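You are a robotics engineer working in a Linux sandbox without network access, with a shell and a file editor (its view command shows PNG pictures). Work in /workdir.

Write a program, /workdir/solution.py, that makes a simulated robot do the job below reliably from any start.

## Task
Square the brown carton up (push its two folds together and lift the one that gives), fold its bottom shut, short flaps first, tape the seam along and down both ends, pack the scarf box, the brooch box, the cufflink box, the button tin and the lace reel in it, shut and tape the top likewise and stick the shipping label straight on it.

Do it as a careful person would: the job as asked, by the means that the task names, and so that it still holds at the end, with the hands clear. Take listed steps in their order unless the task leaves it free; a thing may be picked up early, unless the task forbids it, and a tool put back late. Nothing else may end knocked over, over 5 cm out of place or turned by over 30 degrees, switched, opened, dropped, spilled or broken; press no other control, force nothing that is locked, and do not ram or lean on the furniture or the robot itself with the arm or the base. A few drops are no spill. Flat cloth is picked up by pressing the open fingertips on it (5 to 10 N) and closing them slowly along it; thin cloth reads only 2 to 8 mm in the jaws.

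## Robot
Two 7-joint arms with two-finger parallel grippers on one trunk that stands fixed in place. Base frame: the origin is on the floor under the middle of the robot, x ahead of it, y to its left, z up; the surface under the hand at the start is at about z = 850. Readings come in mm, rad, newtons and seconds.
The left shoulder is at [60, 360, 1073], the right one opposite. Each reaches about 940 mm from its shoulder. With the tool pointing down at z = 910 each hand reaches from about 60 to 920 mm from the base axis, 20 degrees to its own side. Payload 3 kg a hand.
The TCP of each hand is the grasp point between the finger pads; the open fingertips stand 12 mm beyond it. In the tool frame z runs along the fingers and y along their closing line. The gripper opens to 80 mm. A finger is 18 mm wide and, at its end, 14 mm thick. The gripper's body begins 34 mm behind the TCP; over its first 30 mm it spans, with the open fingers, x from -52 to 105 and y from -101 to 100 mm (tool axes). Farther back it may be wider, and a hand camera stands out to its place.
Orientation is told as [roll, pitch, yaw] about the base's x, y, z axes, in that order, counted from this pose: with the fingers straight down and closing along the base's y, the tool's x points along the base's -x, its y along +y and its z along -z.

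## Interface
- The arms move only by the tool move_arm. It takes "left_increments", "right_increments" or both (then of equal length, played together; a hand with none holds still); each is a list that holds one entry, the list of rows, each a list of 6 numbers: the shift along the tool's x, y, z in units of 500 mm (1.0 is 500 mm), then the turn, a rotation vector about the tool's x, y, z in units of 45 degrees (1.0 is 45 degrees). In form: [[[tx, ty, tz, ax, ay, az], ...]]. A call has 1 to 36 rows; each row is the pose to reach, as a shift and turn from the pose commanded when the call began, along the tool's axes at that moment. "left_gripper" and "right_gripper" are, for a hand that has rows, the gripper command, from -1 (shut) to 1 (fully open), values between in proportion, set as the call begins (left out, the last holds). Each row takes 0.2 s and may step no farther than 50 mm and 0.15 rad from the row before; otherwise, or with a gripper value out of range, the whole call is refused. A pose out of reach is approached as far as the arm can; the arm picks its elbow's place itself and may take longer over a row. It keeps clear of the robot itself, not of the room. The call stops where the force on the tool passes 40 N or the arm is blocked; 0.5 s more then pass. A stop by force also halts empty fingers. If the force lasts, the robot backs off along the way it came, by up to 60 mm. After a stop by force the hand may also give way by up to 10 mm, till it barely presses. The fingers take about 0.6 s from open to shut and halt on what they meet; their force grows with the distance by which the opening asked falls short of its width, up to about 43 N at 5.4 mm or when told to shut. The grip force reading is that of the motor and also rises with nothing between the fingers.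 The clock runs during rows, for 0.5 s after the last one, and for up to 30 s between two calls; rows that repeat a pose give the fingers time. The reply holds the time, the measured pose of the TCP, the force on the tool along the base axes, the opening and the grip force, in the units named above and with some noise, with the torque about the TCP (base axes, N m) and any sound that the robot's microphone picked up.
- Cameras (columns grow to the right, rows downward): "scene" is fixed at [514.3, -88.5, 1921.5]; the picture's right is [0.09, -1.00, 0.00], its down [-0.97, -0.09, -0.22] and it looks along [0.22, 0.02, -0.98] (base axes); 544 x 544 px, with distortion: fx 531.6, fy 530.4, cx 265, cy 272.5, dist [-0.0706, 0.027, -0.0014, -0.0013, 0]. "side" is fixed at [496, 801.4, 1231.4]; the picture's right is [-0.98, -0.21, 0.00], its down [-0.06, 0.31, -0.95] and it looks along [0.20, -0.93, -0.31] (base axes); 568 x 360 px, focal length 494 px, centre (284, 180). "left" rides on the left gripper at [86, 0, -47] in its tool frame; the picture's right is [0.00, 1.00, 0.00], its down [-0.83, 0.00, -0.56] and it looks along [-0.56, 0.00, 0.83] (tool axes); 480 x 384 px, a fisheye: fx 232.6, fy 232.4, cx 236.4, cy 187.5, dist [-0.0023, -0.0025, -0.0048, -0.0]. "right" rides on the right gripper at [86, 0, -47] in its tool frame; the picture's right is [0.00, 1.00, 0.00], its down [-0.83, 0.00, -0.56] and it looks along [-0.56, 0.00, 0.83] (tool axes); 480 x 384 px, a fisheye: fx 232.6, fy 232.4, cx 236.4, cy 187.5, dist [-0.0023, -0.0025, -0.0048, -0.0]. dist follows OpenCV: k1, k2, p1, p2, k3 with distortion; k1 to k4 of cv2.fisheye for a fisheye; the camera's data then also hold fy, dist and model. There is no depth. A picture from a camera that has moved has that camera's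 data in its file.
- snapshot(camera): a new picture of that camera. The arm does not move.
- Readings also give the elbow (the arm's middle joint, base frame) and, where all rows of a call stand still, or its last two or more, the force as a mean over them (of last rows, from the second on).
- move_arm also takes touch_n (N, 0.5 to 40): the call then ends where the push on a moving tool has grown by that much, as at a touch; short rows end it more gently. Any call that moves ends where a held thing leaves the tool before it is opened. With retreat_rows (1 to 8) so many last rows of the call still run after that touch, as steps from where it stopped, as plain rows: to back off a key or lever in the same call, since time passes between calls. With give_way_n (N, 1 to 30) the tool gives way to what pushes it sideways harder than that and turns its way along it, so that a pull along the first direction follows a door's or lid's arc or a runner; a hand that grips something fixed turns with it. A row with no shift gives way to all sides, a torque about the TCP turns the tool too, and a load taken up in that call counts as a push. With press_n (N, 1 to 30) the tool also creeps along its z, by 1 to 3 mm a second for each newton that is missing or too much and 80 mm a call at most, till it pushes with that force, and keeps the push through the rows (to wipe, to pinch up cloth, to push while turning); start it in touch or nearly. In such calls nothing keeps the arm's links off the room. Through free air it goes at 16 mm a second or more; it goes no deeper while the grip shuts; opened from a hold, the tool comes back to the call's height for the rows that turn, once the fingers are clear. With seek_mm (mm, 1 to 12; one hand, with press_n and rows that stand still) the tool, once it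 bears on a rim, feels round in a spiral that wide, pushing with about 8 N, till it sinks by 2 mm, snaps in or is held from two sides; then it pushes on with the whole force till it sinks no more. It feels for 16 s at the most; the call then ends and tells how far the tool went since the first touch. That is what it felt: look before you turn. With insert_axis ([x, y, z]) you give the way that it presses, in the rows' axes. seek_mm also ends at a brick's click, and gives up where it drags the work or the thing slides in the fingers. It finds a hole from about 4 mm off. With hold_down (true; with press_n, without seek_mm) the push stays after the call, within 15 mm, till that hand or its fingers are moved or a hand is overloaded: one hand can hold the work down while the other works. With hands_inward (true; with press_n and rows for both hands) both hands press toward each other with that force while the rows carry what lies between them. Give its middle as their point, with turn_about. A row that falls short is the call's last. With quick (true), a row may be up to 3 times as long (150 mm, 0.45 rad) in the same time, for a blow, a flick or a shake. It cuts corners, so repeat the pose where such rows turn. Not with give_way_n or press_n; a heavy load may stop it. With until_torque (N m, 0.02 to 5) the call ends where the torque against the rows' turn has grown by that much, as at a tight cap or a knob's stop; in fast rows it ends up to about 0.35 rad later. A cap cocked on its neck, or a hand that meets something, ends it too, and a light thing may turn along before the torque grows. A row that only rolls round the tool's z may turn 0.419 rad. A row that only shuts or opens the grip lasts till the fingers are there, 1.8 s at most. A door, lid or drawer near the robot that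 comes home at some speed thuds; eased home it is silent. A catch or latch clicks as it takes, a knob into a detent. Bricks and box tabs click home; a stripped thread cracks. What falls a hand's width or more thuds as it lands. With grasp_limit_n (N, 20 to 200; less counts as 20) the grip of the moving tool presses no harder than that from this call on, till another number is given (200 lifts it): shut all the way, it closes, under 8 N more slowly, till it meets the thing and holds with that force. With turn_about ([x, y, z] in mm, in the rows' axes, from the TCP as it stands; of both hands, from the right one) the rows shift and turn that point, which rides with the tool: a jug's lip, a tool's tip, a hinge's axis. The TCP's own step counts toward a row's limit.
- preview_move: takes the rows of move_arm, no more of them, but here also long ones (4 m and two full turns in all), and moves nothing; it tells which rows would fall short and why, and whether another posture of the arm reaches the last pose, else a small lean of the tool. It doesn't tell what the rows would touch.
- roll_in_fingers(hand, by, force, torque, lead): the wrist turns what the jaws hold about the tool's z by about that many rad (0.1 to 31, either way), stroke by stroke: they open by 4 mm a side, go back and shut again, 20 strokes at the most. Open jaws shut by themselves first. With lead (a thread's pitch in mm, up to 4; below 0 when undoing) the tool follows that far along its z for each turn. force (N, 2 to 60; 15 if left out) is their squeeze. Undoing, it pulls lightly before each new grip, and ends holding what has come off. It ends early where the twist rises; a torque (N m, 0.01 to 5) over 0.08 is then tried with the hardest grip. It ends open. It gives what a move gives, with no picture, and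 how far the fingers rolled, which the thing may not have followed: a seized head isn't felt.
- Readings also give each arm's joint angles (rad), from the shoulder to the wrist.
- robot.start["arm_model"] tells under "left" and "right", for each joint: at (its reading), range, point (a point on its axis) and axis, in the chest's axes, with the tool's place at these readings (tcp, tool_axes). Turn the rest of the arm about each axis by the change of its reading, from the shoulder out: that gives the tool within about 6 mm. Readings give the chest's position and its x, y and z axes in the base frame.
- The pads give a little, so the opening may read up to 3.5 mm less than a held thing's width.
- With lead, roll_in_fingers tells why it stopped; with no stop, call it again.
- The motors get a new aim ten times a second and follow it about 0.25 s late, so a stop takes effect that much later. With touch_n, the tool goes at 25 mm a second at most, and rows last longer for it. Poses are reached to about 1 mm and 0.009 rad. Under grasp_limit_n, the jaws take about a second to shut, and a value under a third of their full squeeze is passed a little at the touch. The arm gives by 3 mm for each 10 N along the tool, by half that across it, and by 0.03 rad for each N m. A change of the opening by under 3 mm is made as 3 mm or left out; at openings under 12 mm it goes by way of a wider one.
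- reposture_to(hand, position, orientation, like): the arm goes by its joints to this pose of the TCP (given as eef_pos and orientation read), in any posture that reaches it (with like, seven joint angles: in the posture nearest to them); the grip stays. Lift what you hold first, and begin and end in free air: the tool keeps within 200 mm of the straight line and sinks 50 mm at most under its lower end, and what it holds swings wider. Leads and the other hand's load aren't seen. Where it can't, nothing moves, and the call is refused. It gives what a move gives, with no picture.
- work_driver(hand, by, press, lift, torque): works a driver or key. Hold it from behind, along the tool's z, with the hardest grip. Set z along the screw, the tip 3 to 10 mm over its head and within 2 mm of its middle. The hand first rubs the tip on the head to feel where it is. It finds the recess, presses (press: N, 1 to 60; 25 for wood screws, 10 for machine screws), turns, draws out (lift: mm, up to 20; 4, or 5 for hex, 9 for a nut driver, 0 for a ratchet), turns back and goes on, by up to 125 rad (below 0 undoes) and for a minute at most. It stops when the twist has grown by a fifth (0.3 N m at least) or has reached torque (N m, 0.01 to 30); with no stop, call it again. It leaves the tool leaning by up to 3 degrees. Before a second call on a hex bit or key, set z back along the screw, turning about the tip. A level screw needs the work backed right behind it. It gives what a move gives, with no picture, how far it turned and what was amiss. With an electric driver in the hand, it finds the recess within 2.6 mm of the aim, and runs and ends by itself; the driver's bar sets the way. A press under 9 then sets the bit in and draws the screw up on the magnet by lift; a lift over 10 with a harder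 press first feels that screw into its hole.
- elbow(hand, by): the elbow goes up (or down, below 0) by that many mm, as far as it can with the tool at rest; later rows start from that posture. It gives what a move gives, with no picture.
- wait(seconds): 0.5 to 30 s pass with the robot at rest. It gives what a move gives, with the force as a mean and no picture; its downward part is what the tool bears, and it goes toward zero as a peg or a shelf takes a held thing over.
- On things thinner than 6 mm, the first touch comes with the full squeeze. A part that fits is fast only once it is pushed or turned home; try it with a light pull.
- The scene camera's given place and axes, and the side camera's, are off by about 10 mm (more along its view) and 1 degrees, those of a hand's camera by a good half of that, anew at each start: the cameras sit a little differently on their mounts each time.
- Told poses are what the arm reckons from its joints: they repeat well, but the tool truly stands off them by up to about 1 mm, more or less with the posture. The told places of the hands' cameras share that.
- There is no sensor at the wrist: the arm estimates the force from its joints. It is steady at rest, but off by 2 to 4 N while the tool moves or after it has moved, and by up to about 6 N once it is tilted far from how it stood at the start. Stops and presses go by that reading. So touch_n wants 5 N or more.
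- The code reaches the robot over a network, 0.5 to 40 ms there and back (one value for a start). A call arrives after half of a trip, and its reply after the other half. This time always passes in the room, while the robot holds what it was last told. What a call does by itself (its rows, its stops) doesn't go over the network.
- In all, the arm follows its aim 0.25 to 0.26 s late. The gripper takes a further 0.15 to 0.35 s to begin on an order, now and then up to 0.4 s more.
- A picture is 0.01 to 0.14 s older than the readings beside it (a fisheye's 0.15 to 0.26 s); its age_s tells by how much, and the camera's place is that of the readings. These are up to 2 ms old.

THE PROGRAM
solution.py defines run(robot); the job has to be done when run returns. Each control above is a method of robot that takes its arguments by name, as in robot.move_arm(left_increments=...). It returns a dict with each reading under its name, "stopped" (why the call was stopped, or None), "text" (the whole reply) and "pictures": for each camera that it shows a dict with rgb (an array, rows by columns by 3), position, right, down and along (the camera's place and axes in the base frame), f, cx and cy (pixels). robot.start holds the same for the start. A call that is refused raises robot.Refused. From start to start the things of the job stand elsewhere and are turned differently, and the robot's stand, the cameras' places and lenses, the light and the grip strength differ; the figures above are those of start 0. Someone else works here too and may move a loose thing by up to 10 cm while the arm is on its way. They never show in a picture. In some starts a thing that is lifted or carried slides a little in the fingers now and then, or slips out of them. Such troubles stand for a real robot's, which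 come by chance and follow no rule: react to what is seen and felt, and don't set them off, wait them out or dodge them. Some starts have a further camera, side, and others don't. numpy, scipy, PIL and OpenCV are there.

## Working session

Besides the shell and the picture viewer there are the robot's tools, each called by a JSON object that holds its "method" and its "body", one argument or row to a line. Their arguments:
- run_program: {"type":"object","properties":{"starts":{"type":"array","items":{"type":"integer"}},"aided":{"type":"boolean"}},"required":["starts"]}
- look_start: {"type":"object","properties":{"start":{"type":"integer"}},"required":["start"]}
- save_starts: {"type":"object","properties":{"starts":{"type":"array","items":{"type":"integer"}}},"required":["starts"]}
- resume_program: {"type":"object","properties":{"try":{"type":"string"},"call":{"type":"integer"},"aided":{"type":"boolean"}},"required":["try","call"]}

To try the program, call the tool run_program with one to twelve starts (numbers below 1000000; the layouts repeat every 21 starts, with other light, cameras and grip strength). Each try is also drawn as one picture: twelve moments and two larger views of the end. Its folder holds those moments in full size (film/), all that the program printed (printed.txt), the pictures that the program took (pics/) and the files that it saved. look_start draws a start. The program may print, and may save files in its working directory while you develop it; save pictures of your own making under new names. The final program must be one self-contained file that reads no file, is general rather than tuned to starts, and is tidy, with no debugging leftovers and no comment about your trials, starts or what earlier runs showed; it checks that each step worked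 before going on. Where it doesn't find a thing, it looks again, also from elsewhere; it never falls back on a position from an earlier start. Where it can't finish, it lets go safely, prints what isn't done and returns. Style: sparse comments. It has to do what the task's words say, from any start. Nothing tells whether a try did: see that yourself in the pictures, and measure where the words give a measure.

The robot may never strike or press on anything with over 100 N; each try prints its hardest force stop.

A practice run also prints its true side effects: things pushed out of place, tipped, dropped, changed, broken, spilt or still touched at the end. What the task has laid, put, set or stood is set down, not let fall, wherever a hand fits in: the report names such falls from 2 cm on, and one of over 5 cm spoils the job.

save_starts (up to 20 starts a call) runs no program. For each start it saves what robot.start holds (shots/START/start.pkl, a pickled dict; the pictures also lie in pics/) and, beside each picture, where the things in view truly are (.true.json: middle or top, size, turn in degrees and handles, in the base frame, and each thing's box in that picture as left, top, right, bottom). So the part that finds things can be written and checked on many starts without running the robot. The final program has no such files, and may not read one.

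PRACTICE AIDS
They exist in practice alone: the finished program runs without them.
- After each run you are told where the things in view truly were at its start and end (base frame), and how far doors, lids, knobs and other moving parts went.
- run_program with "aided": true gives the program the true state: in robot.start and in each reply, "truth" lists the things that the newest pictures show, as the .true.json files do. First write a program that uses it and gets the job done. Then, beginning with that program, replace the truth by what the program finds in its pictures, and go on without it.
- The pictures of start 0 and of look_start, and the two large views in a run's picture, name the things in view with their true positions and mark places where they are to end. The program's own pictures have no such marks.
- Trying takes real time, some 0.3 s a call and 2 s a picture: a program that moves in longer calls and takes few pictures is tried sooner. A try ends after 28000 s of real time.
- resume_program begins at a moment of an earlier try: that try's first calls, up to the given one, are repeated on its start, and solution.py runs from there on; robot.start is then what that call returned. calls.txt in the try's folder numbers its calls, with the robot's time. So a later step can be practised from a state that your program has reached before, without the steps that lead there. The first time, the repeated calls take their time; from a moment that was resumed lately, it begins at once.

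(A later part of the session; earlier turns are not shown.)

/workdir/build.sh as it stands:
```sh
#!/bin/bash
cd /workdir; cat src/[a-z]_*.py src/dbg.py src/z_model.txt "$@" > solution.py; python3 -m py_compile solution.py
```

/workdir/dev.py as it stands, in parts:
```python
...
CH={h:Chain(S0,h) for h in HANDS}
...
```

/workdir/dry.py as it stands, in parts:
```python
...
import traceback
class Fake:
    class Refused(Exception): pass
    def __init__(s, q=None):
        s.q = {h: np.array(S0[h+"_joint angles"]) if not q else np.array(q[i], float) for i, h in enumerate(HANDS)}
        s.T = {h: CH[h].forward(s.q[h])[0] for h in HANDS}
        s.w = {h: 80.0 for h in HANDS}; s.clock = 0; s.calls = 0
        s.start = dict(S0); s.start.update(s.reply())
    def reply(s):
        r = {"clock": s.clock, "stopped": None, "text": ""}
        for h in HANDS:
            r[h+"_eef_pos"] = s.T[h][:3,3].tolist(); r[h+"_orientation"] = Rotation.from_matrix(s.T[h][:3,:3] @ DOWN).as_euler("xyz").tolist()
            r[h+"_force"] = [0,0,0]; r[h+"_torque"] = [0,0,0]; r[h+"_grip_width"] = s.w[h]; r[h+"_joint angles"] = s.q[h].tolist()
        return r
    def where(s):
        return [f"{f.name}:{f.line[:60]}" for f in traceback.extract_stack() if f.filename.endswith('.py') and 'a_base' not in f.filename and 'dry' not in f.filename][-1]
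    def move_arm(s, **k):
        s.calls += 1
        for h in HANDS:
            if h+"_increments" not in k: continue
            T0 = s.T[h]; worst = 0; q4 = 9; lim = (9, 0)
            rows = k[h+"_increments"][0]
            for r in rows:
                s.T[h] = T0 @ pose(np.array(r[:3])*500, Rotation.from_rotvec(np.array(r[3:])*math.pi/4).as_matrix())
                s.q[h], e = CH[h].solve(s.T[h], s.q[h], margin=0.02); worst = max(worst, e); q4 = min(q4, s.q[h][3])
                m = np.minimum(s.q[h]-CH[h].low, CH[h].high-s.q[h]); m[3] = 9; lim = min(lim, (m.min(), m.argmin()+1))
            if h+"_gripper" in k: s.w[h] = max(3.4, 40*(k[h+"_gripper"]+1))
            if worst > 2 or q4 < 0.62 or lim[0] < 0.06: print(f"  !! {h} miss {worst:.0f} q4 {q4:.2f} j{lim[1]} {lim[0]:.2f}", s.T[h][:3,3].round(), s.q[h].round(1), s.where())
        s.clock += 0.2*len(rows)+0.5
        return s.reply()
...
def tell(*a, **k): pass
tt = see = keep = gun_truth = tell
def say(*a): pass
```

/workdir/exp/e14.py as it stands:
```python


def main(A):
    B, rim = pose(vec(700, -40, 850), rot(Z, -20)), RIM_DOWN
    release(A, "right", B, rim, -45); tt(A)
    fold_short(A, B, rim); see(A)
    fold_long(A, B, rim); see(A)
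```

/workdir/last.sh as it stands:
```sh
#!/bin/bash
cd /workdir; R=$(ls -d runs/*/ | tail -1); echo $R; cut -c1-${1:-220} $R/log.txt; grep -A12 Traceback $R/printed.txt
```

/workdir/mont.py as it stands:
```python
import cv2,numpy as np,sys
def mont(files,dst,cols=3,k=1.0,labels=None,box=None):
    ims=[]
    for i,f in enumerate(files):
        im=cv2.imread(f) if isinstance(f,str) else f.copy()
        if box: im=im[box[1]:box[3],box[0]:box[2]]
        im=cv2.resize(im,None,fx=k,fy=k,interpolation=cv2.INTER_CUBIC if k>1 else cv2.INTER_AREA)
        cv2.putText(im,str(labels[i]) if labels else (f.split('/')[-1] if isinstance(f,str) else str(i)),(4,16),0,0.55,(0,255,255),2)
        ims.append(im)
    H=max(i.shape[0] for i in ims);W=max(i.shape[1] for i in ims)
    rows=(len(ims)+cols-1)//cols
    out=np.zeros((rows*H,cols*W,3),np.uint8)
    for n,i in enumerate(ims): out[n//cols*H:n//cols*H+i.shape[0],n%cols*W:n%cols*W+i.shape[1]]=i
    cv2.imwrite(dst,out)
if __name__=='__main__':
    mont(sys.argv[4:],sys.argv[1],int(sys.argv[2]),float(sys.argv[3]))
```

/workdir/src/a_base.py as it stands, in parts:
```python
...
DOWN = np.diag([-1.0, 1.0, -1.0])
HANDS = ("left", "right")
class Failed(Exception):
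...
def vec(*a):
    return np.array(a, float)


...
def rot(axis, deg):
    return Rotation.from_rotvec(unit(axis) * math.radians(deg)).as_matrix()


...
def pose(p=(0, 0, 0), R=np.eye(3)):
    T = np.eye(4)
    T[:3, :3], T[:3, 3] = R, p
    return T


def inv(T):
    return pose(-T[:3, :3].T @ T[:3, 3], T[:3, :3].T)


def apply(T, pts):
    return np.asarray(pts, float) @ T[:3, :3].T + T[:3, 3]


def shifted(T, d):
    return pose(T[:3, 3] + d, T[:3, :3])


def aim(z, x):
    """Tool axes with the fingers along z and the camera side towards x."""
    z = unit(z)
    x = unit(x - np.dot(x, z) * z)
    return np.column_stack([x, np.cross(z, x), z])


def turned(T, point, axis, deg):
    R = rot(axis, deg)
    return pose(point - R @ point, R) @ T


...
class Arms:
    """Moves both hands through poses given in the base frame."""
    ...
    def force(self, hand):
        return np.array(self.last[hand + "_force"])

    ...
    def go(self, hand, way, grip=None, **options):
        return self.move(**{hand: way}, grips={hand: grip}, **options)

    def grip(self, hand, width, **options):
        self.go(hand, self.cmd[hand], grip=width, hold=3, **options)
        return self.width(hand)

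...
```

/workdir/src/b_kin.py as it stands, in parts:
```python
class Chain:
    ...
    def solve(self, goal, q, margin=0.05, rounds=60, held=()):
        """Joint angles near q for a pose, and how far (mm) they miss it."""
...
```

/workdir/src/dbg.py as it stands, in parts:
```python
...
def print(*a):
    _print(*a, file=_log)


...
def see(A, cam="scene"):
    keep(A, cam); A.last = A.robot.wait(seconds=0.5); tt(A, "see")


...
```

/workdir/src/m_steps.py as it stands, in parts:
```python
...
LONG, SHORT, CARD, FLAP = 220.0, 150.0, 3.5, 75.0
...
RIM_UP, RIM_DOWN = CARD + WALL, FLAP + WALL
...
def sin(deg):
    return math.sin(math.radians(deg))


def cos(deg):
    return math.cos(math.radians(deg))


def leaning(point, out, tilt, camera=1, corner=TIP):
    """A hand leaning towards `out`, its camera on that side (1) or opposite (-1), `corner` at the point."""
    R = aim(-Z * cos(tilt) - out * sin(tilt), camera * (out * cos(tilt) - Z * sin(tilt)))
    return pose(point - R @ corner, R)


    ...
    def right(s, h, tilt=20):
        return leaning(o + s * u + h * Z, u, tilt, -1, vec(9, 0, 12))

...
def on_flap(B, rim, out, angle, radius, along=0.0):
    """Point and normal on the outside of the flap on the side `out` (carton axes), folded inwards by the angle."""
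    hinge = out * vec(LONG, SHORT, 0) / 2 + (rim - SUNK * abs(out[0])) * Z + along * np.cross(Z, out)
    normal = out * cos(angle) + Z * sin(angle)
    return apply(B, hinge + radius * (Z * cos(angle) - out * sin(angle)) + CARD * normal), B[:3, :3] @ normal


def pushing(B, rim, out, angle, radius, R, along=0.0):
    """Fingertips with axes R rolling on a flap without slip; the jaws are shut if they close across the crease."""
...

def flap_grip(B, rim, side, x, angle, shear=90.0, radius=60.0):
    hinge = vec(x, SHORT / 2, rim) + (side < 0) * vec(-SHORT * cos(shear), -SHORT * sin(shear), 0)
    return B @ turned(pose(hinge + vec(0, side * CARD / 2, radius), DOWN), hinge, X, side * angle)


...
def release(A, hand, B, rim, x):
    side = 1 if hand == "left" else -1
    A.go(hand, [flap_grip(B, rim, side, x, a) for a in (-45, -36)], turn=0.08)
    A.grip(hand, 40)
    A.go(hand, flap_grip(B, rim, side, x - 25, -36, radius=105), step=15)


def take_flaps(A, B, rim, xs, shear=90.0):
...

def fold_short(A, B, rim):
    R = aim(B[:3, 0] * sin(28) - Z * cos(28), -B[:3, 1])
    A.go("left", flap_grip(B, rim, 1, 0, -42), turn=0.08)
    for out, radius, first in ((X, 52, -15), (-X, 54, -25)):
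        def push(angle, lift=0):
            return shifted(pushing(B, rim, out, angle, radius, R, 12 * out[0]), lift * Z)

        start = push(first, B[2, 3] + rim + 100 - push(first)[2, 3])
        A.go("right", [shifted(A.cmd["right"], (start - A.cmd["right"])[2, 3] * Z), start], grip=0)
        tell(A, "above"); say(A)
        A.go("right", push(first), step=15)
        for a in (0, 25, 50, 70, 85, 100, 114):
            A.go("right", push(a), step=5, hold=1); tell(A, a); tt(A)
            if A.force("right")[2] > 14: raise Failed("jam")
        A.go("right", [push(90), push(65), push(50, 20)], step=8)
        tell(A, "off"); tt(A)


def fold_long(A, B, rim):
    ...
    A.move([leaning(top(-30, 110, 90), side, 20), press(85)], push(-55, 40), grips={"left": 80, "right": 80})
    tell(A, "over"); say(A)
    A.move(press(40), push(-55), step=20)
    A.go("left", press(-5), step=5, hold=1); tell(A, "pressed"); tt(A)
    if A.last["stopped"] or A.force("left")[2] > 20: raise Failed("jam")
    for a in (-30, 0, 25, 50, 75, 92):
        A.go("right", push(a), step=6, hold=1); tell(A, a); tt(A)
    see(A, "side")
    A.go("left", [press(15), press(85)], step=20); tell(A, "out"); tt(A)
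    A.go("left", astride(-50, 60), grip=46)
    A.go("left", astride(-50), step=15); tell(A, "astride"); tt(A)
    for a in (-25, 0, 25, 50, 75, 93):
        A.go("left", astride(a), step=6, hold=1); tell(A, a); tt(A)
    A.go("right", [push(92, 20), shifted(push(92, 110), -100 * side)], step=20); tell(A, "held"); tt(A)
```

```bash
cd /workdir && ls -la runs/021_start2 | head -30; cut -c1-200 runs/021_start2/log.txt; for f in e7 e9; do echo == $f; cat exp/$f.py; done
```

```text
total 5536
drwxr-xr-x  4 agent agent    4096 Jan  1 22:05 .
drwxr-xr-x 34 agent agent    4096 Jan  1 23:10 ..
-rw-r--r--  1 agent agent    1015 Jan  1  1970 calls.txt
drwxr-xr-x  2 agent agent    4096 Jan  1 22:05 film
-rw-r--r--  1 agent agent 1048976 Jan  1  1970 film.png
-rw-r--r--  1 agent agent    3586 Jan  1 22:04 log.txt
-rw-r--r--  1 agent agent  897488 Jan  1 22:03 p01_scene.pkl
-rw-r--r--  1 agent agent  462651 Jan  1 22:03 p01_scene.png
-rw-r--r--  1 agent agent  895889 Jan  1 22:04 p02_scene.pkl
-rw-r--r--  1 agent agent  465403 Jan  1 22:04 p02_scene.png
-rw-r--r--  1 agent agent  621249 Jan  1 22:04 p03_side.pkl
-rw-r--r--  1 agent agent  347133 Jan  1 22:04 p03_side.png
-rw-r--r--  1 agent agent  560896 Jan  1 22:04 p04_right.pkl
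-rw-r--r--  1 agent agent  310997 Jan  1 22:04 p04_right.png
drwxr-xr-x  2 agent agent    4096 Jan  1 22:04 pics
-rw-r--r--  1 agent agent       0 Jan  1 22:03 printed.txt
-rw-r--r--  1 agent agent   17997 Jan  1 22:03 solution.py
      see wall=46 b[L0 R-0 F0 B-0] t[- - - B-0] at [674.9 -62.5 976.3] yaw 90.2 v[   0    0 -100]
[ready] t=78.9 | r [ 668 -246 1044] e0.4/0.01 F[-2.5  3.6 -2.9] w0.0
[130] t=85.4 | l [ 618  -10 1087] e0.5/0.00 F[-0.7  0.7  1.2] w3.4 | r [ 720  -61 1044] e1.3/0.00 F[-0.1  2.2 -1.9] w0.0
       wall=129 b[L3 R-0 F0 B-0] t[L0 - - B0] at [678.4  36.5 976.8] yaw 90.2 v[   0    0 -100]
[100] t=88.1 | l [ 619  -10 1086] e0.2/0.00 F[0.6 1.3 0.7] w3.4 | r [ 737 -118 1044] e0.8/0.00 F[-2.3  3.4 -2.6] w0.0
       wall=99 b[L2 R-0 F0 B-0] t[L0 - - -] at [694.4   2.5 976.3] yaw 90.2 v[   0    0 -100]
[free] t=90.2 | l [ 619  -10 1086] e0.1/0.00 F[ 0.3 -0.2  1.9] w3.4 | r [ 736 -160 1043] e0.6/0.01 F[-2.2  5.3 -2.6] w0.0
       wall=84 b[L2 R-0 F0 B-0] t[L0 - - -] at [695.3 -17.8 976.3] yaw 90.2 v[   0    0 -100]
      see wall=84 b[L2 R-0 F0 B-0] t[L0 - - -] at [695.2 -18.5 976.3] yaw 90.1 v[   0    0 -100]
[ready] t=93.4 | l [ 619  -10 1086] e0.1/0.00 F[ 1.  -0.4  1. ] w3.4 | r [ 650 -160 1068] e0.2/0.01 F[-2.1  4.1 -3.5] w0.0
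       wall=80 b[L2 R-0 F0 B-0] t[L0 - - -] at [694.3 -24.1 976.3] yaw 90.3 v[   0    0 -100]
[f0] t=95.5 | l [ 619   -9 1087] e0.4/0.00 F[0.5 1.2 1. ] w3.4 | r [ 650 -139 1062] e1.4/0.01 F[-1.1  2.1 -2. ] w0.0
       wall=84 b[L6 R-0 F0 B0] t[L0 - - -] at [695.2 -18.  976.6] yaw 90.2 v[   0    0 -100]
[f10] t=96.8 | l [ 619   -9 1086] e0.8/0.00 F[1.  1.9 1.1] w3.4 | r [ 650 -133 1059] e1.4/0.01 F[-2.   0.4 -1.2] w0.0
       wall=89 b[L8 R-0 F0 B0] t[L0 - - -] at [696.  -10.4 976.3] yaw 90.6 v[   0    0 -100]
[f20] t=98.1 | l [ 619   -8 1087] e1.7/0.00 F[0.8 3.8 1.2] w3.4 | r [ 651 -129 1057] e3.3/0.01 F[-2.1 -2.8 -1.5] w0.0
       wall=92 b[L12 R-0 F0 B0] t[L0 - - -] at [696.   -6.1 976.3] yaw 90.6 v[   0    0 -100]
[f30] t=100.0 | l [ 619   -8 1087] e1.8/0.00 F[0.7 3.9 1.2] w3.4 | r [ 651 -115 1068] e3.0/0.01 F[-2.  -2.9 -2.8] w0.0
       wall=93 b[L24 R-0 F0 B0] t[L0 - - -] at [696.1  -4.  976.6] yaw 90.5 v[   0    0 -100]
[f45] t=101.5 | l [ 619   -8 1087] e1.7/0.00 F[1.  3.4 1. ] w3.4 | r [ 650 -108 1065] e4.6/0.01 F[-2.1 -1.3  5.7] w0.0
       wall=93 b[L33 R-0 F0 B0] t[L0 - - -] at [696.1  -4.  976.6] yaw 90.5 v[   0    0 -100]
[f60] t=102.8 | l [ 619   -9 1087] e0.9/0.01 F[1.3 1.1 1.5] w3.4 | r [ 650 -103 1058] e5.2/0.01 F[-1.8  3.6  8.6] w0.0
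       wall=93 b[L50 R-0 F0 B-0] t[L0 - - -] at [695.5  -4.4 977.2] yaw 90.3 v[   0    1 -100]
[f75] t=104.2 | l [ 619  -10 1087] e0.8/0.01 F[ 1.  -0.1  2.1] w3.4 | r [ 650 -102 1051] e4.8/0.01 F[-1.3  6.4  8.1] w0.0
       wall=92 b[L64 R-0 F0 B-0] t[L0 - - -] at [695.4  -6.3 977.3] yaw 90.3 v[   0    1 -100]
[f90] t=105.5 | l [ 619   -9 1087] e1.0/0.00 F[-0.1  1.3  1.2] w3.4 | r [ 650 -104 1043] e3.7/0.01 F[-2.1  2.7  4.3] w0.0
       wall=89 b[L78 R-0 F0 B-0] t[L0 - - -] at [695.5  -9.8 976.9] yaw 90.2 v[   0    0 -100]
[h10] t=106.8 | r [ 650 -106 1048] e2.0/0.01 F[-1.7  3.8  0.7] w0.0
       wall=89 b[L66 R-0 F0 B-0] t[L0 - - -] at [695.5  -9.9 977.2] yaw 90.3 v[   0    1 -100]
[h20] t=108.3 | r [ 650 -107 1057] e1.1/0.01 F[-2.6  2.3 -2.4] w0.0
       wall=90 b[L50 R-0 F0 B-0] t[L0 - - -] at [695.7  -9.4 976.7] yaw 90.4 v[   0    0 -100]
[h35] t=110.0 | r [ 650 -106 1072] e0.6/0.01 F[-1.8  3.9 -4.6] w0.0
       wall=86 b[L41 R-0 F-0 B-0] t[L0 - - -] at [695.5 -15.3 976.3] yaw 90.3 v[   0    0 -100]
[h60] t=112.3 | r [ 650 -106 1097] e0.7/0.01 F[-2.   4.  -3.8] w0.0
       wall=86 b[L41 R-0 F-0 B-0] t[- - - B0] at [695.4 -15.  976.5] yaw 90.2 v[   0    0 -100]
      see wall=86 b[L41 R-0 F-0 B-0] t[- - - B0] at [695.4 -15.5 976.3] yaw 90.2 v[   0    0 -100]
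== e7


def run(robot):
    A = Arms(robot)
    see(A)
    F, a = true_front(A)
    c = vec(710, -90, 850)
    T = A.cmd["left"]
    G = turned(shifted(T, c + vec(73, 0, 125.7) - apply(F, vec(150*math.cos(math.radians(a)), 0, 3.5+150*math.sin(math.radians(a)))) + vec(-35, -60, 0)), T[:3, 3], Z, 0)
    A.go("left", [shifted(T, vec(-20, 0, 15)), shifted(G, 15*Z), G], step=15, hold=1); tell(A, "placed", ["left"]); tt(A)
    A.grip("left", 50)
    A.go("left", shifted(G, vec(-20, 10, 40))); tt(A)
    F, a = true_front(A)
    u = unit(F[:3, 0] * [1, 1, 0]); w = np.cross(Z, u)
    o = vec(*F[:2, 3], 850)
    T = pose(o - 50*u + 240*Z, aim(-Z, -u))
    A.go("left", [shifted(T, 40*Z), T], step=20, hold=1); A.grip("left", 0); tell(A, "regrip", ["left"]); tt(A)
    def tip(p, t, out):
        z = -Z * math.cos(math.radians(t)) - out * math.sin(math.radians(t))
        R = aim(z, Z)
        return pose(p - R @ vec(0, 0, 12), R)
    zh = 172.3
    def at(a, s, inward, h):
        e = u*math.cos(math.radians(a)) + w*math.sin(math.radians(a)); n = np.cross(e, Z)
        return o + 110*u + 1.75*w + s*e - inward*n + (zh + h)*Z
    A.go("right", [tip(at(50, 115, -40, 120), 60, u), tip(at(50, 115, -40, 22), 60, u)], turn=0.1); tell(A, "ready", ["right"]); print(A.joints("right"))
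    for a in (55, 65, 75, 85, 90):
        A.go("right", tip(at(a, 115, -8, 22), 60, u), step=6, hold=2); tell(A, a); tt(A)
    see(A, "side")
    for f in (15, 30, 45, 60, 75, 90, 100, 110):
        r, d = 24, 3.5 + 5
        s, k = math.sin(math.radians(f)), math.cos(math.radians(f))
        A.go("right", tip(at(90, 115 - 40*min(1, f/60), r*s - d*k, r*k + d*s), 60, u), step=4, hold=2); tell(A, f"f{f}"); tt(A)
    see(A, "side"); see(A)
    for h in (10, 20, 35, 60):
        A.go("right", tip(at(90, 75, 20, h), 60, u), step=4, hold=2); tell(A, f"h{h}"); tt(A)
    A.go("right", tip(at(90, 75, -40, 120), 60, u)); see(A, "side"); keep(A, "right")
== e9


def flat(A):
    F0 = true_front(A)[0]
    return pose(vec(*F0[:2, 3], 850), rot(Z, math.degrees(math.atan2(F0[1, 0], F0[0, 0]))))


def run(robot):
    A = Arms(robot)
    see(A)
    edge = 585
    S = pose(vec(edge + 110, -10, 850), rot(Z, -90))
    stand_up(A, flat(A), true_front(A)[1], S); see(A)
    A.go("right", cam_pose(vec(700, -20, 950), 330, 70, 30)); see(A, "right")
```

```bash
cd /workdir
python3 - <<'EOF'
s=open('/workdir/dry.py').read()
s=s.replace('class Fake:','''def hand_boxes(w):
    return [((-20,20),(-100,100),(-100,-34)),((-52,-30),(-17,17),(-82,-42)),((76,110),(-17,17),(-80,-45)),((-42,42),(-42,42),(-230,-105)),
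            ((-9,9),(w/2,w/2+14),(-34,12)),((-9,9),(-w/2-14,-w/2),(-34,12))]
def box_pts(b):
    g=[np.linspace(lo,hi,max(2,int((hi-lo)/12)+1)) for lo,hi in b]
    return np.stack(np.meshgrid(*g),-1).reshape(-1,3)
def box_dist(b,P):
    b=np.array(b,float); d=np.maximum(b[:,0]-P,P-b[:,1])
    return (np.linalg.norm(np.maximum(d,0),axis=1)+np.minimum(d.max(1),0)).min()
PARTS=["bar","black","cam","wrist","f1","f2"]
def hands_gap(Tl,wl,Tr,wr):
    M=inv(Tl)@Tr
    if np.linalg.norm(M[:3,3])>330: return (99,"")
    return min((box_dist(a,apply(M,box_pts(b))),PARTS[i]+"/"+PARTS[j]) for i,a in enumerate(hand_boxes(wl)) for j,b in enumerate(hand_boxes(wr)))
class Fake:''')
s=s.replace('''        for h in HANDS:
            if h+"_increments" not in k: continue
            T0''','''        path = {h: [s.T[h]] for h in HANDS}
        for h in HANDS:
            if h+"_increments" not in k: continue
            T0''')
s=s.replace('''                s.q[h], e = CH[h].solve(s.T[h], s.q[h], margin=0.02);''','''                path[h].append(s.T[h])
                s.q[h], e = CH[h].solve(s.T[h], s.q[h], margin=0.02);''')
s=s.replace('''        s.clock += 0.2*len(rows)+0.5''','''        n = len(rows)
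        g = min(hands_gap(path["left"][min(i, len(path["left"])-1)], s.w["left"], path["right"][min(i, len(path["right"])-1)], s.w["right"]) for i in range(n, 0, -2))
        if g[0] < s.near: print(f"  ~~ hands {g[0]:.0f} {g[1]}", s.where())
        s.clock += 0.2*len(rows)+0.5''').replace("    class Refused(Exception): pass","    class Refused(Exception): pass\n    near = 22")
open('/workdir/dry.py','w').write(s)

s=open('/workdir/src/m_steps.py').read()
s=s.replace('''def flap_grip(B, rim, side, x, angle, shear=90.0, radius=60.0):
    hinge = vec(x, SHORT / 2, rim) + (side < 0) * vec(-SHORT * cos(shear), -SHORT * sin(shear), 0)
    return B @ turned(pose(hinge + vec(0, side * CARD / 2, radius), DOWN), hinge, X, side * angle)''','''def flap_grip(B, rim, side, x, angle, shear=90.0, radius=60.0, pitch=0.0):
    hinge = vec(x, SHORT / 2, rim) + (side < 0) * vec(-SHORT * cos(shear), -SHORT * sin(shear), 0)
    return B @ turned(pose(hinge + vec(0, side * CARD / 2, radius), rot(Y, -pitch) @ DOWN), hinge, X, side * angle)''')
i=s.index('def fold_short')
s=s[:i]+'''def sideways(B, pitch, lean=0.0):
    """Axes of the right hand with its jaws along the seam and its camera to the right."""
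    return B[:3, :3] @ rot(X, -lean) @ aim(vec(sin(pitch), 0, -cos(pitch)), -Y)


def fold_short(A, B, rim, out):
    pitch, radius, first = (28, 52, -15) if out[0] > 0 else (38, 54, -25)

    def push(angle, lift=0):
        return shifted(pushing(B, rim, out, angle, radius, sideways(B, pitch), 0), lift * Z)

    start = push(first, B[2, 3] + rim + 100 - push(first)[2, 3])
    A.go("right", [shifted(A.cmd["right"], (start - A.cmd["right"])[2, 3] * Z), shifted(start, -40 * B[:3, 1]), start], grip=0)
    tell(A, "above"); say(A)
    A.go("right", push(first), step=15)
    for a in (0, 25, 50, 70, 85, 100, 114):
        A.go("right", push(a), step=5, hold=1); tell(A, a); tt(A)
        if A.force("right")[2] > 18: raise Failed("jam")
    A.go("right", [push(90), push(65), push(50, 20)], step=8)
    tell(A, "off"); tt(A)


def corner(B, rim, angle, back=0.0):
    return flap_grip(B, rim, 1, -96 - back, angle, pitch=80)


def fold_flaps(A, B, rim):
    ahead, side = B[:3, 0], B[:3, 1]

    def top(x, y, z):
        return apply(B, vec(x, y, rim + z))

    def press(z, pitch=0):
        return pose(top(0, -56, z + 12), sideways(B, pitch, 10))

    def push(angle, lift=0):
        return shifted(pushing(B, rim, -Y, angle, 55, sideways(B, 0, -45), 30), lift * Z)

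    def astride(angle, lift=0):
        point = on_flap(B, rim, Y, angle, 52, 80)[0] - 23 * side + lift * Z
        return leaning(point, -ahead, 45, corner=vec(9, 0, 12))

    A.go("left", flap_grip(B, rim, 1, 15, -8), turn=0.08)
    fold_short(A, B, rim, -X)
    A.go("right", [shifted(A.cmd["right"], 40 * Z), pose(top(20, -110, 110), sideways(B, 20))])
    A.grip("left", 40)
    A.go("left", [flap_grip(B, rim, 1, -96, -8, pitch=25), corner(B, rim, -8)], step=15)
    A.grip("left", 0); tell(A, "corner"); say(A); tt(A)
    fold_short(A, B, rim, X)
    A.go("right", [press(75, 15), press(55, -7)], grip=80)
    A.go("right", [press(4, -7), press(-4)], step=5, hold=1); tell(A, "pressed"); tt(A)
    if A.last["stopped"] or A.force("right")[2] > 22: raise Failed("jam")
    A.go("left", corner(B, rim, 20), turn=0.08); tell(A, 20); tt(A)
    A.go("left", corner(B, rim, 52), turn=0.08); tell(A, 52); tt(A)
    A.go("right", [press(80), pose(top(30, -150, 100), sideways(B, 0, -15)), push(-58, 40)], step=25)
    A.go("left", corner(B, rim, 66), turn=0.08); tell(A, 66); tt(A); say(A)
    A.go("right", push(-58), step=20)
    for a in (-30, 0, 25, 50, 75, 93):
        A.go("right", push(a), step=6, hold=1); tell(A, a); tt(A)
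    see(A, "side")
    A.go("left", corner(B, rim, 40), turn=0.08)
    A.grip("left", 46)
    A.go("left", [corner(B, rim, 40, 45), shifted(astride(10, 60), -40 * ahead), astride(10, 40), astride(10)], step=20); tell(A, "astride"); tt(A)
    for a in (30, 50, 75, 94):
        A.go("left", astride(a), step=6, hold=1); tell(A, a); tt(A)
    A.go("right", [push(93, 20), shifted(push(93, 110), -100 * side)], step=20); tell(A, "held"); tt(A)
'''
open('/workdir/src/m_steps.py','w').write(s)
EOF
cat > t1.py <<'EOF'
exec(open('dev.py').read()); exec(open('dry.py').read())
print(CH["left"].low,CH["left"].high);print(CH["right"].low,CH["right"].high)
for c in ((700,-40),(655,-60)):
  for rim in (RIM_DOWN,RIM_UP):
    print(c,rim)
    B=pose(vec(*c,850),rot(Z,-20)); A=Arms(Fake())
    take_flaps(A,B,rim,(15,-45))
    A.go("right",[flap_grip(B, rim, -1, -45, a) for a in (-30,-45,-58,-68)])
    release(A,"right",B,rim,-45); fold_flaps(A,B,rim); Fake.near=0
EOF
python3 t1.py
```

```text
[-2.86 -1.73 -2.86  0.47 -2.86 -0.58 -3.65] [2.86 1.73 2.86 3.04 2.86 3.12 2.08]
[-2.86 -1.73 -2.86  0.47 -2.86 -0.58 -3.65] [2.86 1.73 2.86 3.04 2.86 3.12 2.08]
(700, -40) 176.4
  !! left miss 1 q4 0.49 j2 0.79 [ 740.   27. 1131.] [ 0.3  0.9  0.4  0.5 -0.3  1.7  0.2] take_flaps:A.move(*[shifted(T, 45 * Z) for T in grips], grips={"left": 
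  ~~ hands 13 bar/wrist take_flaps:A.move(*[shifted(T, 45 * Z) for T in grips], grips={"left": 
  ~~ hands 13 bar/wrist take_flaps:A.move(*grips, step=15, hold=1)
  ~~ hands 13 bar/wrist take_flaps:A.move(*grips, grips={"left": 0, "right": 0}, hold=3)
  ~~ hands 20 bar/bar <module>:A.go("right",[flap_grip(B, rim, -1, -45, a) for a in (-30,-4
  ~~ hands 16 bar/bar fold_short:A.go("right", push(a), step=5, hold=1); tell(A, a); tt(A)
  ~~ hands 7 bar/bar fold_short:A.go("right", push(a), step=5, hold=1); tell(A, a); tt(A)
  ~~ hands 4 bar/bar fold_short:A.go("right", push(a), step=5, hold=1); tell(A, a); tt(A)
  ~~ hands 4 bar/bar fold_short:A.go("right", push(a), step=5, hold=1); tell(A, a); tt(A)
  ~~ hands 10 bar/bar fold_short:A.go("right", push(a), step=5, hold=1); tell(A, a); tt(A)
  ~~ hands 5 bar/bar fold_short:A.go("right", [push(90), push(65), push(50, 20)], step=8)
  !! left miss 69 q4 1.17 j6 0.02 [ 639.   73. 1086.] [ 1.7  0.3 -1.2  2.4  0.2 -0.6  0.3] fold_flaps:A.go("left", [flap_grip(B, rim, 1, -96, -8, pitch=25), corne
  !! left miss 69 q4 2.37 j6 0.02 [ 639.   73. 1086.] [ 1.7  0.3 -1.2  2.4  0.2 -0.6  0.3] fold_flaps:A.grip("left", 0); tell(A, "corner"); say(A); tt(A)
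  !! left miss 65 q4 2.35 j6 0.02 [ 629.   46. 1083.] [ 1.8  0.8 -1.4  2.4  0.2 -0.6  0.3] fold_flaps:A.go("left", corner(B, rim, 20), turn=0.08); tell(A, 20); tt
  !! left miss 45 q4 2.34 j6 0.02 [ 620.   20. 1065.] [ 1.9  1.3 -1.5  2.3  0.1 -0.6  0.3] fold_flaps:A.go("left", corner(B, rim, 52), turn=0.08); tell(A, 52); tt
  !! left miss 27 q4 2.33 j6 0.02 [ 617.   12. 1052.] [ 1.9  1.4 -1.5  2.3  0.1 -0.6  0.2] fold_flaps:A.go("left", corner(B, rim, 66), turn=0.08); tell(A, 66); tt
  !! left miss 35 q4 2.34 j6 0.02 [ 623.   28. 1073.] [ 1.9  1.1 -1.4  2.3  0.2 -0.6  0.2] fold_flaps:A.go("left", corner(B, rim, 40), turn=0.08)
  !! left miss 35 q4 2.34 j6 0.02 [ 623.   28. 1073.] [ 1.9  1.1 -1.4  2.3  0.2 -0.6  0.2] fold_flaps:A.grip("left", 46)
  !! left miss 41 q4 2.15 j6 0.02 [ 639.   32. 1093.] [ 1.5  0.2 -1.   2.2  0.1  0.1  0.2] fold_flaps:A.go("left", [corner(B, rim, 40, 45), shifted(astride(10, 60
  ~~ hands 18 f2/bar fold_flaps:A.go("left", astride(a), step=6, hold=1); tell(A, a); tt(A)
  ~~ hands 15 f2/bar fold_flaps:A.go("left", astride(a), step=6, hold=1); tell(A, a); tt(A)
  ~~ hands 22 f2/bar fold_flaps:A.go("left", astride(a), step=6, hold=1); tell(A, a); tt(A)
(700, -40) 104.9
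  !! left miss 93 q4 1.30 j6 0.02 [ 639.   73. 1014.] [ 1.7  0.7 -1.2  2.4  0.1 -0.6  0.8] fold_flaps:A.go("left", [flap_grip(B, rim, 1, -96, -8, pitch=25), corne
  !! left miss 94 q4 2.39 j6 0.02 [ 639.   73. 1014.] [ 1.7  0.8 -1.2  2.4  0.1 -0.6  0.8] fold_flaps:A.grip("left", 0); tell(A, "corner"); say(A); tt(A)
  !! left miss 89 q4 2.36 j6 0.02 [ 629.   46. 1012.] [ 1.8  1.2 -1.4  2.4  0.1 -0.6  0.8] fold_flaps:A.go("left", corner(B, rim, 20), turn=0.08); tell(A, 20); tt
  !! left miss 60 q4 2.32 j6 0.02 [620.  20. 993.] [ 1.9  1.7 -1.5  2.3 -0.1 -0.6  0.9] fold_flaps:A.go("left", corner(B, rim, 52), turn=0.08); tell(A, 52); tt
  !! left miss 48 q4 2.30 j2 0.02 [617.  12. 981.] [ 1.9  1.7 -1.4  2.3  0.1 -0.6  0.5] fold_flaps:A.go("left", corner(B, rim, 66), turn=0.08); tell(A, 66); tt
  !! left miss 46 q4 2.31 j2 0.02 [ 623.   28. 1002.] [ 1.9  1.6 -1.5  2.3 -0.1 -0.6  1. ] fold_flaps:A.go("left", corner(B, rim, 40), turn=0.08)
  !! left miss 43 q4 2.34 j6 0.02 [ 623.   28. 1002.] [ 1.9  1.6 -1.5  2.3 -0.1 -0.6  1. ] fold_flaps:A.grip("left", 46)
  !! left miss 51 q4 2.22 j6 0.02 [ 639.   32. 1022.] [ 1.2  0.3 -0.6  2.2  0.1 -0.1  0.2] fold_flaps:A.go("left", [corner(B, rim, 40, 45), shifted(astride(10, 60
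(655, -60) 176.4
  !! left miss 0 q4 1.39 j7 0.02 [ 594.   53. 1086.] [-1.   1.   1.6  2.4 -2.7  0.9  2.1] fold_flaps:A.go("left", [flap_grip(B, rim, 1, -96, -8, pitch=25), corne
  !! left miss 0 q4 2.38 j7 0.02 [ 594.   53. 1086.] [-1.   1.   1.6  2.4 -2.7  0.9  2.1] fold_flaps:A.grip("left", 0); tell(A, "corner"); say(A); tt(A)
(655, -60) 104.9
  !! left miss 87 q4 1.50 j6 0.02 [ 594.   53. 1014.] [ 1.9  1.1 -1.4  2.5 -0.1 -0.6  1.3] fold_flaps:A.go("left", [flap_grip(B, rim, 1, -96, -8, pitch=25), corne
  !! left miss 86 q4 2.48 j6 0.02 [ 594.   53. 1014.] [ 1.9  1.1 -1.4  2.5 -0.1 -0.6  1.3] fold_flaps:A.grip("left", 0); tell(A, "corner"); say(A); tt(A)
  !! left miss 83 q4 2.43 j6 0.02 [ 584.   26. 1012.] [ 2.   1.4 -1.5  2.4 -0.2 -0.6  1.3] fold_flaps:A.go("left", corner(B, rim, 20), turn=0.08); tell(A, 20); tt
  !! left miss 48 q4 2.41 j6 0.02 [575.  -0. 993.] [ 2.   1.7 -1.5  2.4 -0.2 -0.6  0.9] fold_flaps:A.go("left", corner(B, rim, 52), turn=0.08); tell(A, 52); tt
  !! left miss 15 q4 2.39 j2 0.02 [572.  -8. 981.] [ 2.   1.7 -1.4  2.4  0.1 -0.6  0.5] fold_flaps:A.go("left", corner(B, rim, 66), turn=0.08); tell(A, 66); tt
  !! left miss 31 q4 2.40 j2 0.02 [ 578.    8. 1002.] [ 2.   1.6 -1.5  2.4 -0.1 -0.6  0.9] fold_flaps:A.go("left", corner(B, rim, 40), turn=0.08)
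  !! left miss 31 q4 2.43 j6 0.02 [ 578.    8. 1002.] [ 2.   1.6 -1.5  2.4 -0.1 -0.6  0.9] fold_flaps:A.grip("left", 46)
  !! left miss 34 q4 2.30 j6 0.02 [ 594.   12. 1022.] [ 1.5  0.3 -1.   2.3 -0.3 -0.1  0.6] fold_flaps:A.go("left", [corner(B, rim, 40, 45), shifted(astride(10, 60
```

```bash
cd /workdir && python3 - <<'EOF'
s=open('/workdir/src/m_steps.py').read()
s=s.replace('''pitch, radius, first = (28, 52, -15) if out[0] > 0 else (38, 54, -25)''','''pitch, radius, first, along = (28, 52, -15, 0) if out[0] > 0 else (42, 54, -25, 18)''').replace("sideways(B, pitch), 0), lift","sideways(B, pitch), along), lift")
s=s.replace("return flap_grip(B, rim, 1, -96 - back, angle, pitch=80)","return flap_grip(B, rim, 1, -102 - back, angle, pitch=50)")
s=s.replace('A.go("left", flap_grip(B, rim, 1, 15, -8), turn=0.08)','A.go("left", [flap_grip(B, rim, 1, 0, a) for a in (-45, -22)], turn=0.08)')
s=s.replace('[flap_grip(B, rim, 1, -96, -8, pitch=25), corner(B, rim, -8)]','[flap_grip(B, rim, 1, -96, -18, pitch=25), corner(B, rim, -18)]')
s=s.replace('''tell(A, "corner"); say(A); tt(A)
''','''tell(A, "corner"); say(A); tt(A)
    A.go("left", corner(B, rim, -8), turn=0.08)
''')
s=s.replace('''A.go("left", corner(B, rim, 52), turn=0.08); tell(A, 52); tt(A)''','''A.go("left", corner(B, rim, 45), turn=0.08); tell(A, 45); tt(A); say(A)''')
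s=s.replace('''    A.go("left", corner(B, rim, 66), turn=0.08); tell(A, 66); tt(A); say(A)
''','''    tell(A, "out"); tt(A)
''')
s=s.replace('''    A.go("left", corner(B, rim, 40), turn=0.08)
    A.grip("left", 46)
    A.go("left", [corner(B, rim, 40, 45), shifted(astride(10, 60), -40 * ahead), astride(10, 40), astride(10)], step=20); tell(A, "astride"); tt(A)
''','''    A.go("left", corner(B, rim, 18), turn=0.08)
    A.grip("left", 46)
    A.go("left", astride(14), step=10); tell(A, "astride"); tt(A)
''').replace("on_flap(B, rim, Y, angle, 52, 80)","on_flap(B, rim, Y, angle, 52, 85)").replace("sideways(B, 0, -45), 30)","sideways(B, 0, -45), 40)")
open('/workdir/src/m_steps.py','w').write(s)
EOF
sed -i 's/(15,-45))/(0,-45))/; /CH\["left"\].low/d' t1.py; python3 t1.py | cut -c1-150; ./build.sh exp/e14.py
```

```text
(700, -40) 176.4
  ~~ hands 5 bar/bar take_flaps:A.move(*[shifted(T, 45 * Z) for T in grips], grips={"left": 
  ~~ hands 5 bar/bar take_flaps:A.move(*grips, step=15, hold=1)
  ~~ hands 5 bar/bar take_flaps:A.move(*grips, grips={"left": 0, "right": 0}, hold=3)
  ~~ hands 5 bar/bar <module>:A.go("right",[flap_grip(B, rim, -1, -45, a) for a in (-30,-4
  ~~ hands 21 bar/bar fold_short:A.go("right", push(a), step=5, hold=1); tell(A, a); tt(A)
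  ~~ hands 17 bar/bar fold_short:A.go("right", push(a), step=5, hold=1); tell(A, a); tt(A)
  ~~ hands 18 bar/bar fold_short:A.go("right", push(a), step=5, hold=1); tell(A, a); tt(A)
  ~~ hands 19 bar/bar fold_short:A.go("right", push(a), step=5, hold=1); tell(A, a); tt(A)
  ~~ hands 17 bar/bar fold_short:A.go("right", [push(90), push(65), push(50, 20)], step=8)
  ~~ hands 21 bar/bar fold_flaps:A.go("right", [press(75, 15), press(55, -7)], grip=80)
  ~~ hands 20 bar/bar fold_flaps:A.go("right", [press(4, -7), press(-4)], step=5, hold=1); te
  ~~ hands 15 bar/bar fold_flaps:A.go("left", corner(B, rim, 20), turn=0.08); tell(A, 20); tt
  ~~ hands 2 black/bar fold_flaps:A.go("left", corner(B, rim, 45), turn=0.08); tell(A, 45); tt
  ~~ hands 4 black/bar fold_flaps:A.go("right", [press(80), pose(top(30, -150, 100), sideways(
(700, -40) 104.9
  !! left miss 0 q4 1.77 j6 0.02 [616.  27. 999.] [ 1.5  0.8 -0.7  1.8  2.  -0.6 -1.9] fold_flaps:A.go("left", corner(B, rim, 45), turn=0.08); tell(A,
(655, -60) 176.4
  !! left miss 0 q4 1.89 j6 0.02 [ 578.   28. 1083.] [ 1.2  0.3 -0.4  1.9  2.  -0.6 -1.9] fold_flaps:A.go("left", corner(B, rim, 20), turn=0.08); tell
  !! left miss 0 q4 1.68 j6 0.02 [ 571.    7. 1070.] [ 1.7  0.8 -1.1  1.7  2.6 -0.6 -2.5] fold_flaps:A.go("left", corner(B, rim, 45), turn=0.08); tell
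  !! left miss 0 q4 1.69 j6 0.05 [ 579.   30. 1084.] [ 1.7  0.5 -1.   1.8  2.7 -0.4 -2.5] fold_flaps:A.go("left", corner(B, rim, 18), turn=0.08)
  !! left miss 0 q4 1.65 j5 0.02 [ 588.   10. 1093.] [ 1.   0.3 -0.4  1.6  2.8 -0.5 -2.6] fold_flaps:A.go("left", astride(14), step=10); tell(A, "astr
  !! left miss 0 q4 1.64 j5 0.03 [ 583.   -3. 1088.] [ 1.1  0.3 -0.4  1.6  2.8 -0.5 -2.5] fold_flaps:A.go("left", astride(a), step=6, hold=1); tell(A,
  !! left miss 0 q4 1.63 j5 0.04 [ 578.  -17. 1077.] [ 1.1  0.4 -0.4  1.6  2.8 -0.5 -2.5] fold_flaps:A.go("left", astride(a), step=6, hold=1); tell(A,
  !! left miss 0 q4 1.64 j5 0.06 [ 574.  -28. 1058.] [ 1.2  0.4 -0.5  1.6  2.8 -0.4 -2.4] fold_flaps:A.go("left", astride(a), step=6, hold=1); tell(A,
(655, -60) 104.9
  !! left miss 0 q4 2.07 j6 0.02 [ 578.   28. 1012.] [ 1.1  0.4 -0.2  2.1  1.6 -0.6 -1.4] fold_flaps:A.go("left", corner(B, rim, 20), turn=0.08); tell
  !! left miss 0 q4 1.80 j6 0.02 [571.   7. 999.] [ 1.6  0.8 -0.8  1.8  2.1 -0.6 -1.9] fold_flaps:A.go("left", corner(B, rim, 45), turn=0.08); tell(A,
```

```bash
cd /workdir && sed -i 's/top(0, -56, z + 12), sideways(B, pitch, 10)/top(5, -58, z + 12), sideways(B, pitch, 7)/; s/corner(B, rim, 45), turn=0.08); tell(A, 45)/corner(B, rim, 42), turn=0.08); tell(A, 42)/' src/m_steps.py; ./build.sh exp/e14.py
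```

```text
(no output)
```

{"method": "resume_program", "body": {
  "try": "026_start2",
  "call": 40,
  "aided": true
}}

```text
start 2: the program crashed; ended at 101 s after 3 calls; force stops 0; side effects: pc carton back bottom is still touched; picture: runs/035_start2/film.png
truly, at the start (base frame, mm): brown carton middle [715.0, -15.0, 852.0], turned -95.0 degrees; scarf box middle [686.0, 278.0, 872.0], turned 83.0 degrees; brown carton inside top [671.0, -11.0, 928.0], turned -95.0 degrees; brooch box middle [765.0, 220.0, 871.0], turned 83.0 degrees; cufflink box middle [776.0, 315.0, 873.0], turned 83.0 degrees; button tin middle [847.0, 210.0, 873.0], turned 83.0 degrees; lace reel middle [859.0, 305.0, 873.0], turned 83.0 degrees; shipping label middle [984.0, -318.0, 925.0], turned -89.0 degrees; brown carton back bottom flap middle [615.0, -157.0, 861.0], turned to 0.0 degrees (shut 90.0, open 0.0); brown carton right bottom flap middle [616.0, -192.0, 854.0], turned to -0.0 degrees (shut 90.0, open 0.0); brown carton back wall middle [703.0, -164.0, 861.0], turned to 178.0 degrees (shut 90.0, open 0.0); brown carton right wall middle [701.0, -199.0, 854.0], turned to 2.0 degrees (shut 90.0, open 0.0); brown carton front bottom flap middle [627.0, -8.0, 852.0], turned to 0.0 degrees (shut 90.0, open 0.0); brown carton left bottom flap middle [633.0, 27.0, 858.0], turned to 0.0 degrees (shut 90.0, open 0.0); brown carton back top flap middle [792.0, -171.0, 861.0], turned to 0.0 degrees (shut 90.0, open 0.0); brown carton left wall middle [718.0, 20.0, 858.0], turned to 2.0 degrees (shut 90.0, open 0.0)
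truly, at the end (base frame, mm): brown carton middle [657.0, -105.0, 980.0], turned -20.0 degrees; scarf box middle [686.0, 278.0, 872.0], turned 83.0 degrees; brown carton inside top [684.0, -32.0, 1023.0], turned -20.0 degrees; brooch box middle [765.0, 220.0, 871.0], turned 83.0 degrees; cufflink box middle [776.0, 315.0, 873.0], turned 83.0 degrees; button tin middle [847.0, 210.0, 873.0], turned 83.0 degrees; lace reel middle [859.0, 305.0, 873.0], turned 83.0 degrees; shipping label middle [984.0, -318.0, 925.0], turned -89.0 degrees; brown carton back bottom flap middle [738.0, 67.0, 1041.0], turned to -66.9 degrees (shut 90.0, open 0.0); brown carton front bottom flap middle [651.0, -124.0, 1063.0], turned to -33.6 degrees (shut 90.0, open 0.0); brown carton back wall middle [725.0, 32.0, 976.0], turned to 96.7 degrees (shut 90.0, open 0.0); brown carton left bottom flap middle [587.0, 3.0, 1063.0], turned to 0.0 degrees (shut 90.0, open 0.0); brown carton right bottom flap middle [797.0, -73.0, 1063.0], turned to -0.0 degrees (shut 90.0, open 0.0); brown carton back top flap middle [725.0, 32.0, 888.0], turned to -1.9 degrees (shut 90.0, open 0.0); brown carton right wall middle [797.0, -75.0, 978.0], turned to 83.3 degrees (shut 90.0, open 0.0); brown carton left wall middle [586.0, 2.0, 978.0], turned to 83.3 degrees (shut 90.0, open 0.0)
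truly, parts that move: brown carton back bottom flap turns from 90 (shut) to 0 (open) degrees: 0 at the start, -67.9 to 0 on the way, -66.9 at the end; brown carton right bottom flap turns from 90 (shut) to 0 (open) degrees: -0 at the start, -0 to -0 on the way, -0 at the end; brown carton back wall turns from 90 (shut) to 0 (open) degrees: 178 at the start, 90.6 to 178 on the way, 96.7 at the end; brown carton right wall turns from 90 (shut) to 0 (open) degrees: 2 at the start, 2 to 89.4 on the way, 83.3 at the end; brown carton front bottom flap turns from 90 (shut) to 0 (open) degrees: 0 at the start, -68.3 to 0 on the way, -33.6 at the end; brown carton left bottom flap turns from 90 (shut) to 0 (open) degrees: 0 at the start, 0 to 0 on the way, 0 at the end; brown carton back top flap turns from 90 (shut) to 0 (open) degrees: 0 at the start, -1.9 to 0.6 on the way, -1.9 at the end; brown carton left wall turns from 90 (shut) to 0 (open) degrees: 2 at the start, 2 to 89.4 on the way, 83.3 at the end
Traceback (most recent call last):
  File "solution.py", line 585, in run
    main(A)
    ~~~~^^^
  File "solution.py", line 599, in main
    fold_short(A, B, rim); see(A)
    ~~~~~~~~~~^^^^^^^^^^^
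TypeError: fold_short() missing 1 required positional argument: 'out'
```

```bash
cd /workdir && ./last.sh
```

```text
runs/035_start2/
       wall=83 b[L0 R-0 F-34 B-67] t[- - - B-2] at [691.4 -36.6 978.3] yaw -19.8 v[  -1   -2 -100]
Traceback (most recent call last):
  File "solution.py", line 585, in run
    main(A)
    ~~~~^^^
  File "solution.py", line 599, in main
    fold_short(A, B, rim); see(A)
    ~~~~~~~~~~^^^^^^^^^^^
TypeError: fold_short() missing 1 required positional argument: 'out'
```

```bash
cd /workdir && cat > exp/e14.py <<'EOF'


def main(A):
    B, rim = pose(vec(700, -40, 850), rot(Z, -20)), RIM_DOWN
    release(A, "right", B, rim, -45); tt(A)
    fold_flaps(A, B, rim); see(A)
EOF
./build.sh exp/e14.py
```

```text
(no output)
```

{"method": "resume_program", "body": {
  "try": "026_start2",
  "call": 40,
  "aided": true
}}

```text
start 2: the program ran to its end; ended at 119 s after 14 calls; force stops 0; side effects: pc carton left bottom is still touched; pc carton back bottom is still touched; picture: runs/036_start2/film.png
truly, at the start (base frame, mm): brown carton middle [715.0, -15.0, 852.0], turned -95.0 degrees; scarf box middle [686.0, 278.0, 872.0], turned 83.0 degrees; brown carton inside top [671.0, -11.0, 928.0], turned -95.0 degrees; brooch box middle [765.0, 220.0, 871.0], turned 83.0 degrees; cufflink box middle [776.0, 315.0, 873.0], turned 83.0 degrees; button tin middle [847.0, 210.0, 873.0], turned 83.0 degrees; lace reel middle [859.0, 305.0, 873.0], turned 83.0 degrees; shipping label middle [984.0, -318.0, 925.0], turned -89.0 degrees; brown carton back bottom flap middle [615.0, -157.0, 861.0], turned to 0.0 degrees (shut 90.0, open 0.0); brown carton right bottom flap middle [616.0, -192.0, 854.0],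 turned to -0.0 degrees (shut 90.0, open 0.0); brown carton back wall middle [703.0, -164.0, 861.0], turned to 178.0 degrees (shut 90.0, open 0.0); brown carton right wall middle [701.0, -199.0, 854.0], turned to 2.0 degrees (shut 90.0, open 0.0); brown carton front bottom flap middle [627.0, -8.0, 852.0], turned to 0.0 degrees (shut 90.0, open 0.0); brown carton left bottom flap middle [633.0, 27.0, 858.0], turned to 0.0 degrees (shut 90.0, open 0.0); brown carton back top flap middle [792.0, -171.0, 861.0], turned to 0.0 degrees (shut 90.0, open 0.0); brown carton left wall middle [718.0, 20.0, 858.0], turned to 2.0 degrees (shut 90.0, open 0.0)
truly, at the end (base frame, mm): brown carton middle [683.0, -118.0, 976.0], turned -20.0 degrees; scarf box middle [686.0, 278.0, 872.0], turned 83.0 degrees; brown carton inside top [708.0, -45.0, 1021.0], turned -20.0 degrees; brooch box middle [765.0, 220.0, 871.0], turned 83.0 degrees; cufflink box middle [776.0, 315.0, 873.0], turned 83.0 degrees; button tin middle [847.0, 210.0, 873.0], turned 83.0 degrees; lace reel middle [859.0, 305.0, 873.0], turned 83.0 degrees; shipping label middle [984.0, -318.0, 925.0], turned -89.0 degrees; brown carton back bottom flap middle [728.0, 45.0, 1062.0], turned to -23.3 degrees (shut 90.0, open 0.0); brown carton left bottom flap middle [634.0, -16.0, 1029.0], turned to 81.5 degrees (shut 90.0, open 0.0); brown carton left wall middle [597.0, -6.0, 976.0], turned to 94.2 degrees (shut 90.0, open 0.0); brown carton back wall middle [723.0, 30.0, 976.0], turned to 85.8 degrees (shut 90.0, open 0.0); brown carton front bottom flap middle [675.0, -138.0, 1059.0], turned to -33.6 degrees (shut 90.0, open 0.0); brown carton right bottom flap middle [808.0, -81.0, 1061.0], turned to -0.0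 degrees (shut 90.0, open 0.0); brown carton left top flap middle [597.0, -6.0, 891.0], turned to 0.0 degrees (shut 90.0, open 0.0); brown carton right wall middle [808.0, -81.0, 976.0], turned to 94.2 degrees (shut 90.0, open 0.0)
truly, parts that move: brown carton back bottom flap turns from 90 (shut) to 0 (open) degrees: 0 at the start, -67.9 to 0 on the way, -23.3 at the end; brown carton right bottom flap turns from 90 (shut) to 0 (open) degrees: -0 at the start, -0 to -0 on the way, -0 at the end; brown carton back wall turns from 90 (shut) to 0 (open) degrees: 178 at the start, 85.4 to 178 on the way, 85.8 at the end; brown carton right wall turns from 90 (shut) to 0 (open) degrees: 2 at the start, 2 to 94.6 on the way, 94.2 at the end; brown carton front bottom flap turns from 90 (shut) to 0 (open) degrees: 0 at the start, -68.3 to 0 on the way, -33.6 at the end; brown carton left bottom flap turns from 90 (shut) to 0 (open) degrees: 0 at the start, 0 to 81.5 on the way, 81.5 at the end; brown carton back top flap turns from 90 (shut) to 0 (open) degrees: 0 at the start, -1.9 to 0.6 on the way, -1 at the end; brown carton left wall turns from 90 (shut) to 0 (open) degrees: 2 at the start, 2 to 94.6 on the way, 94.2 at the end
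```

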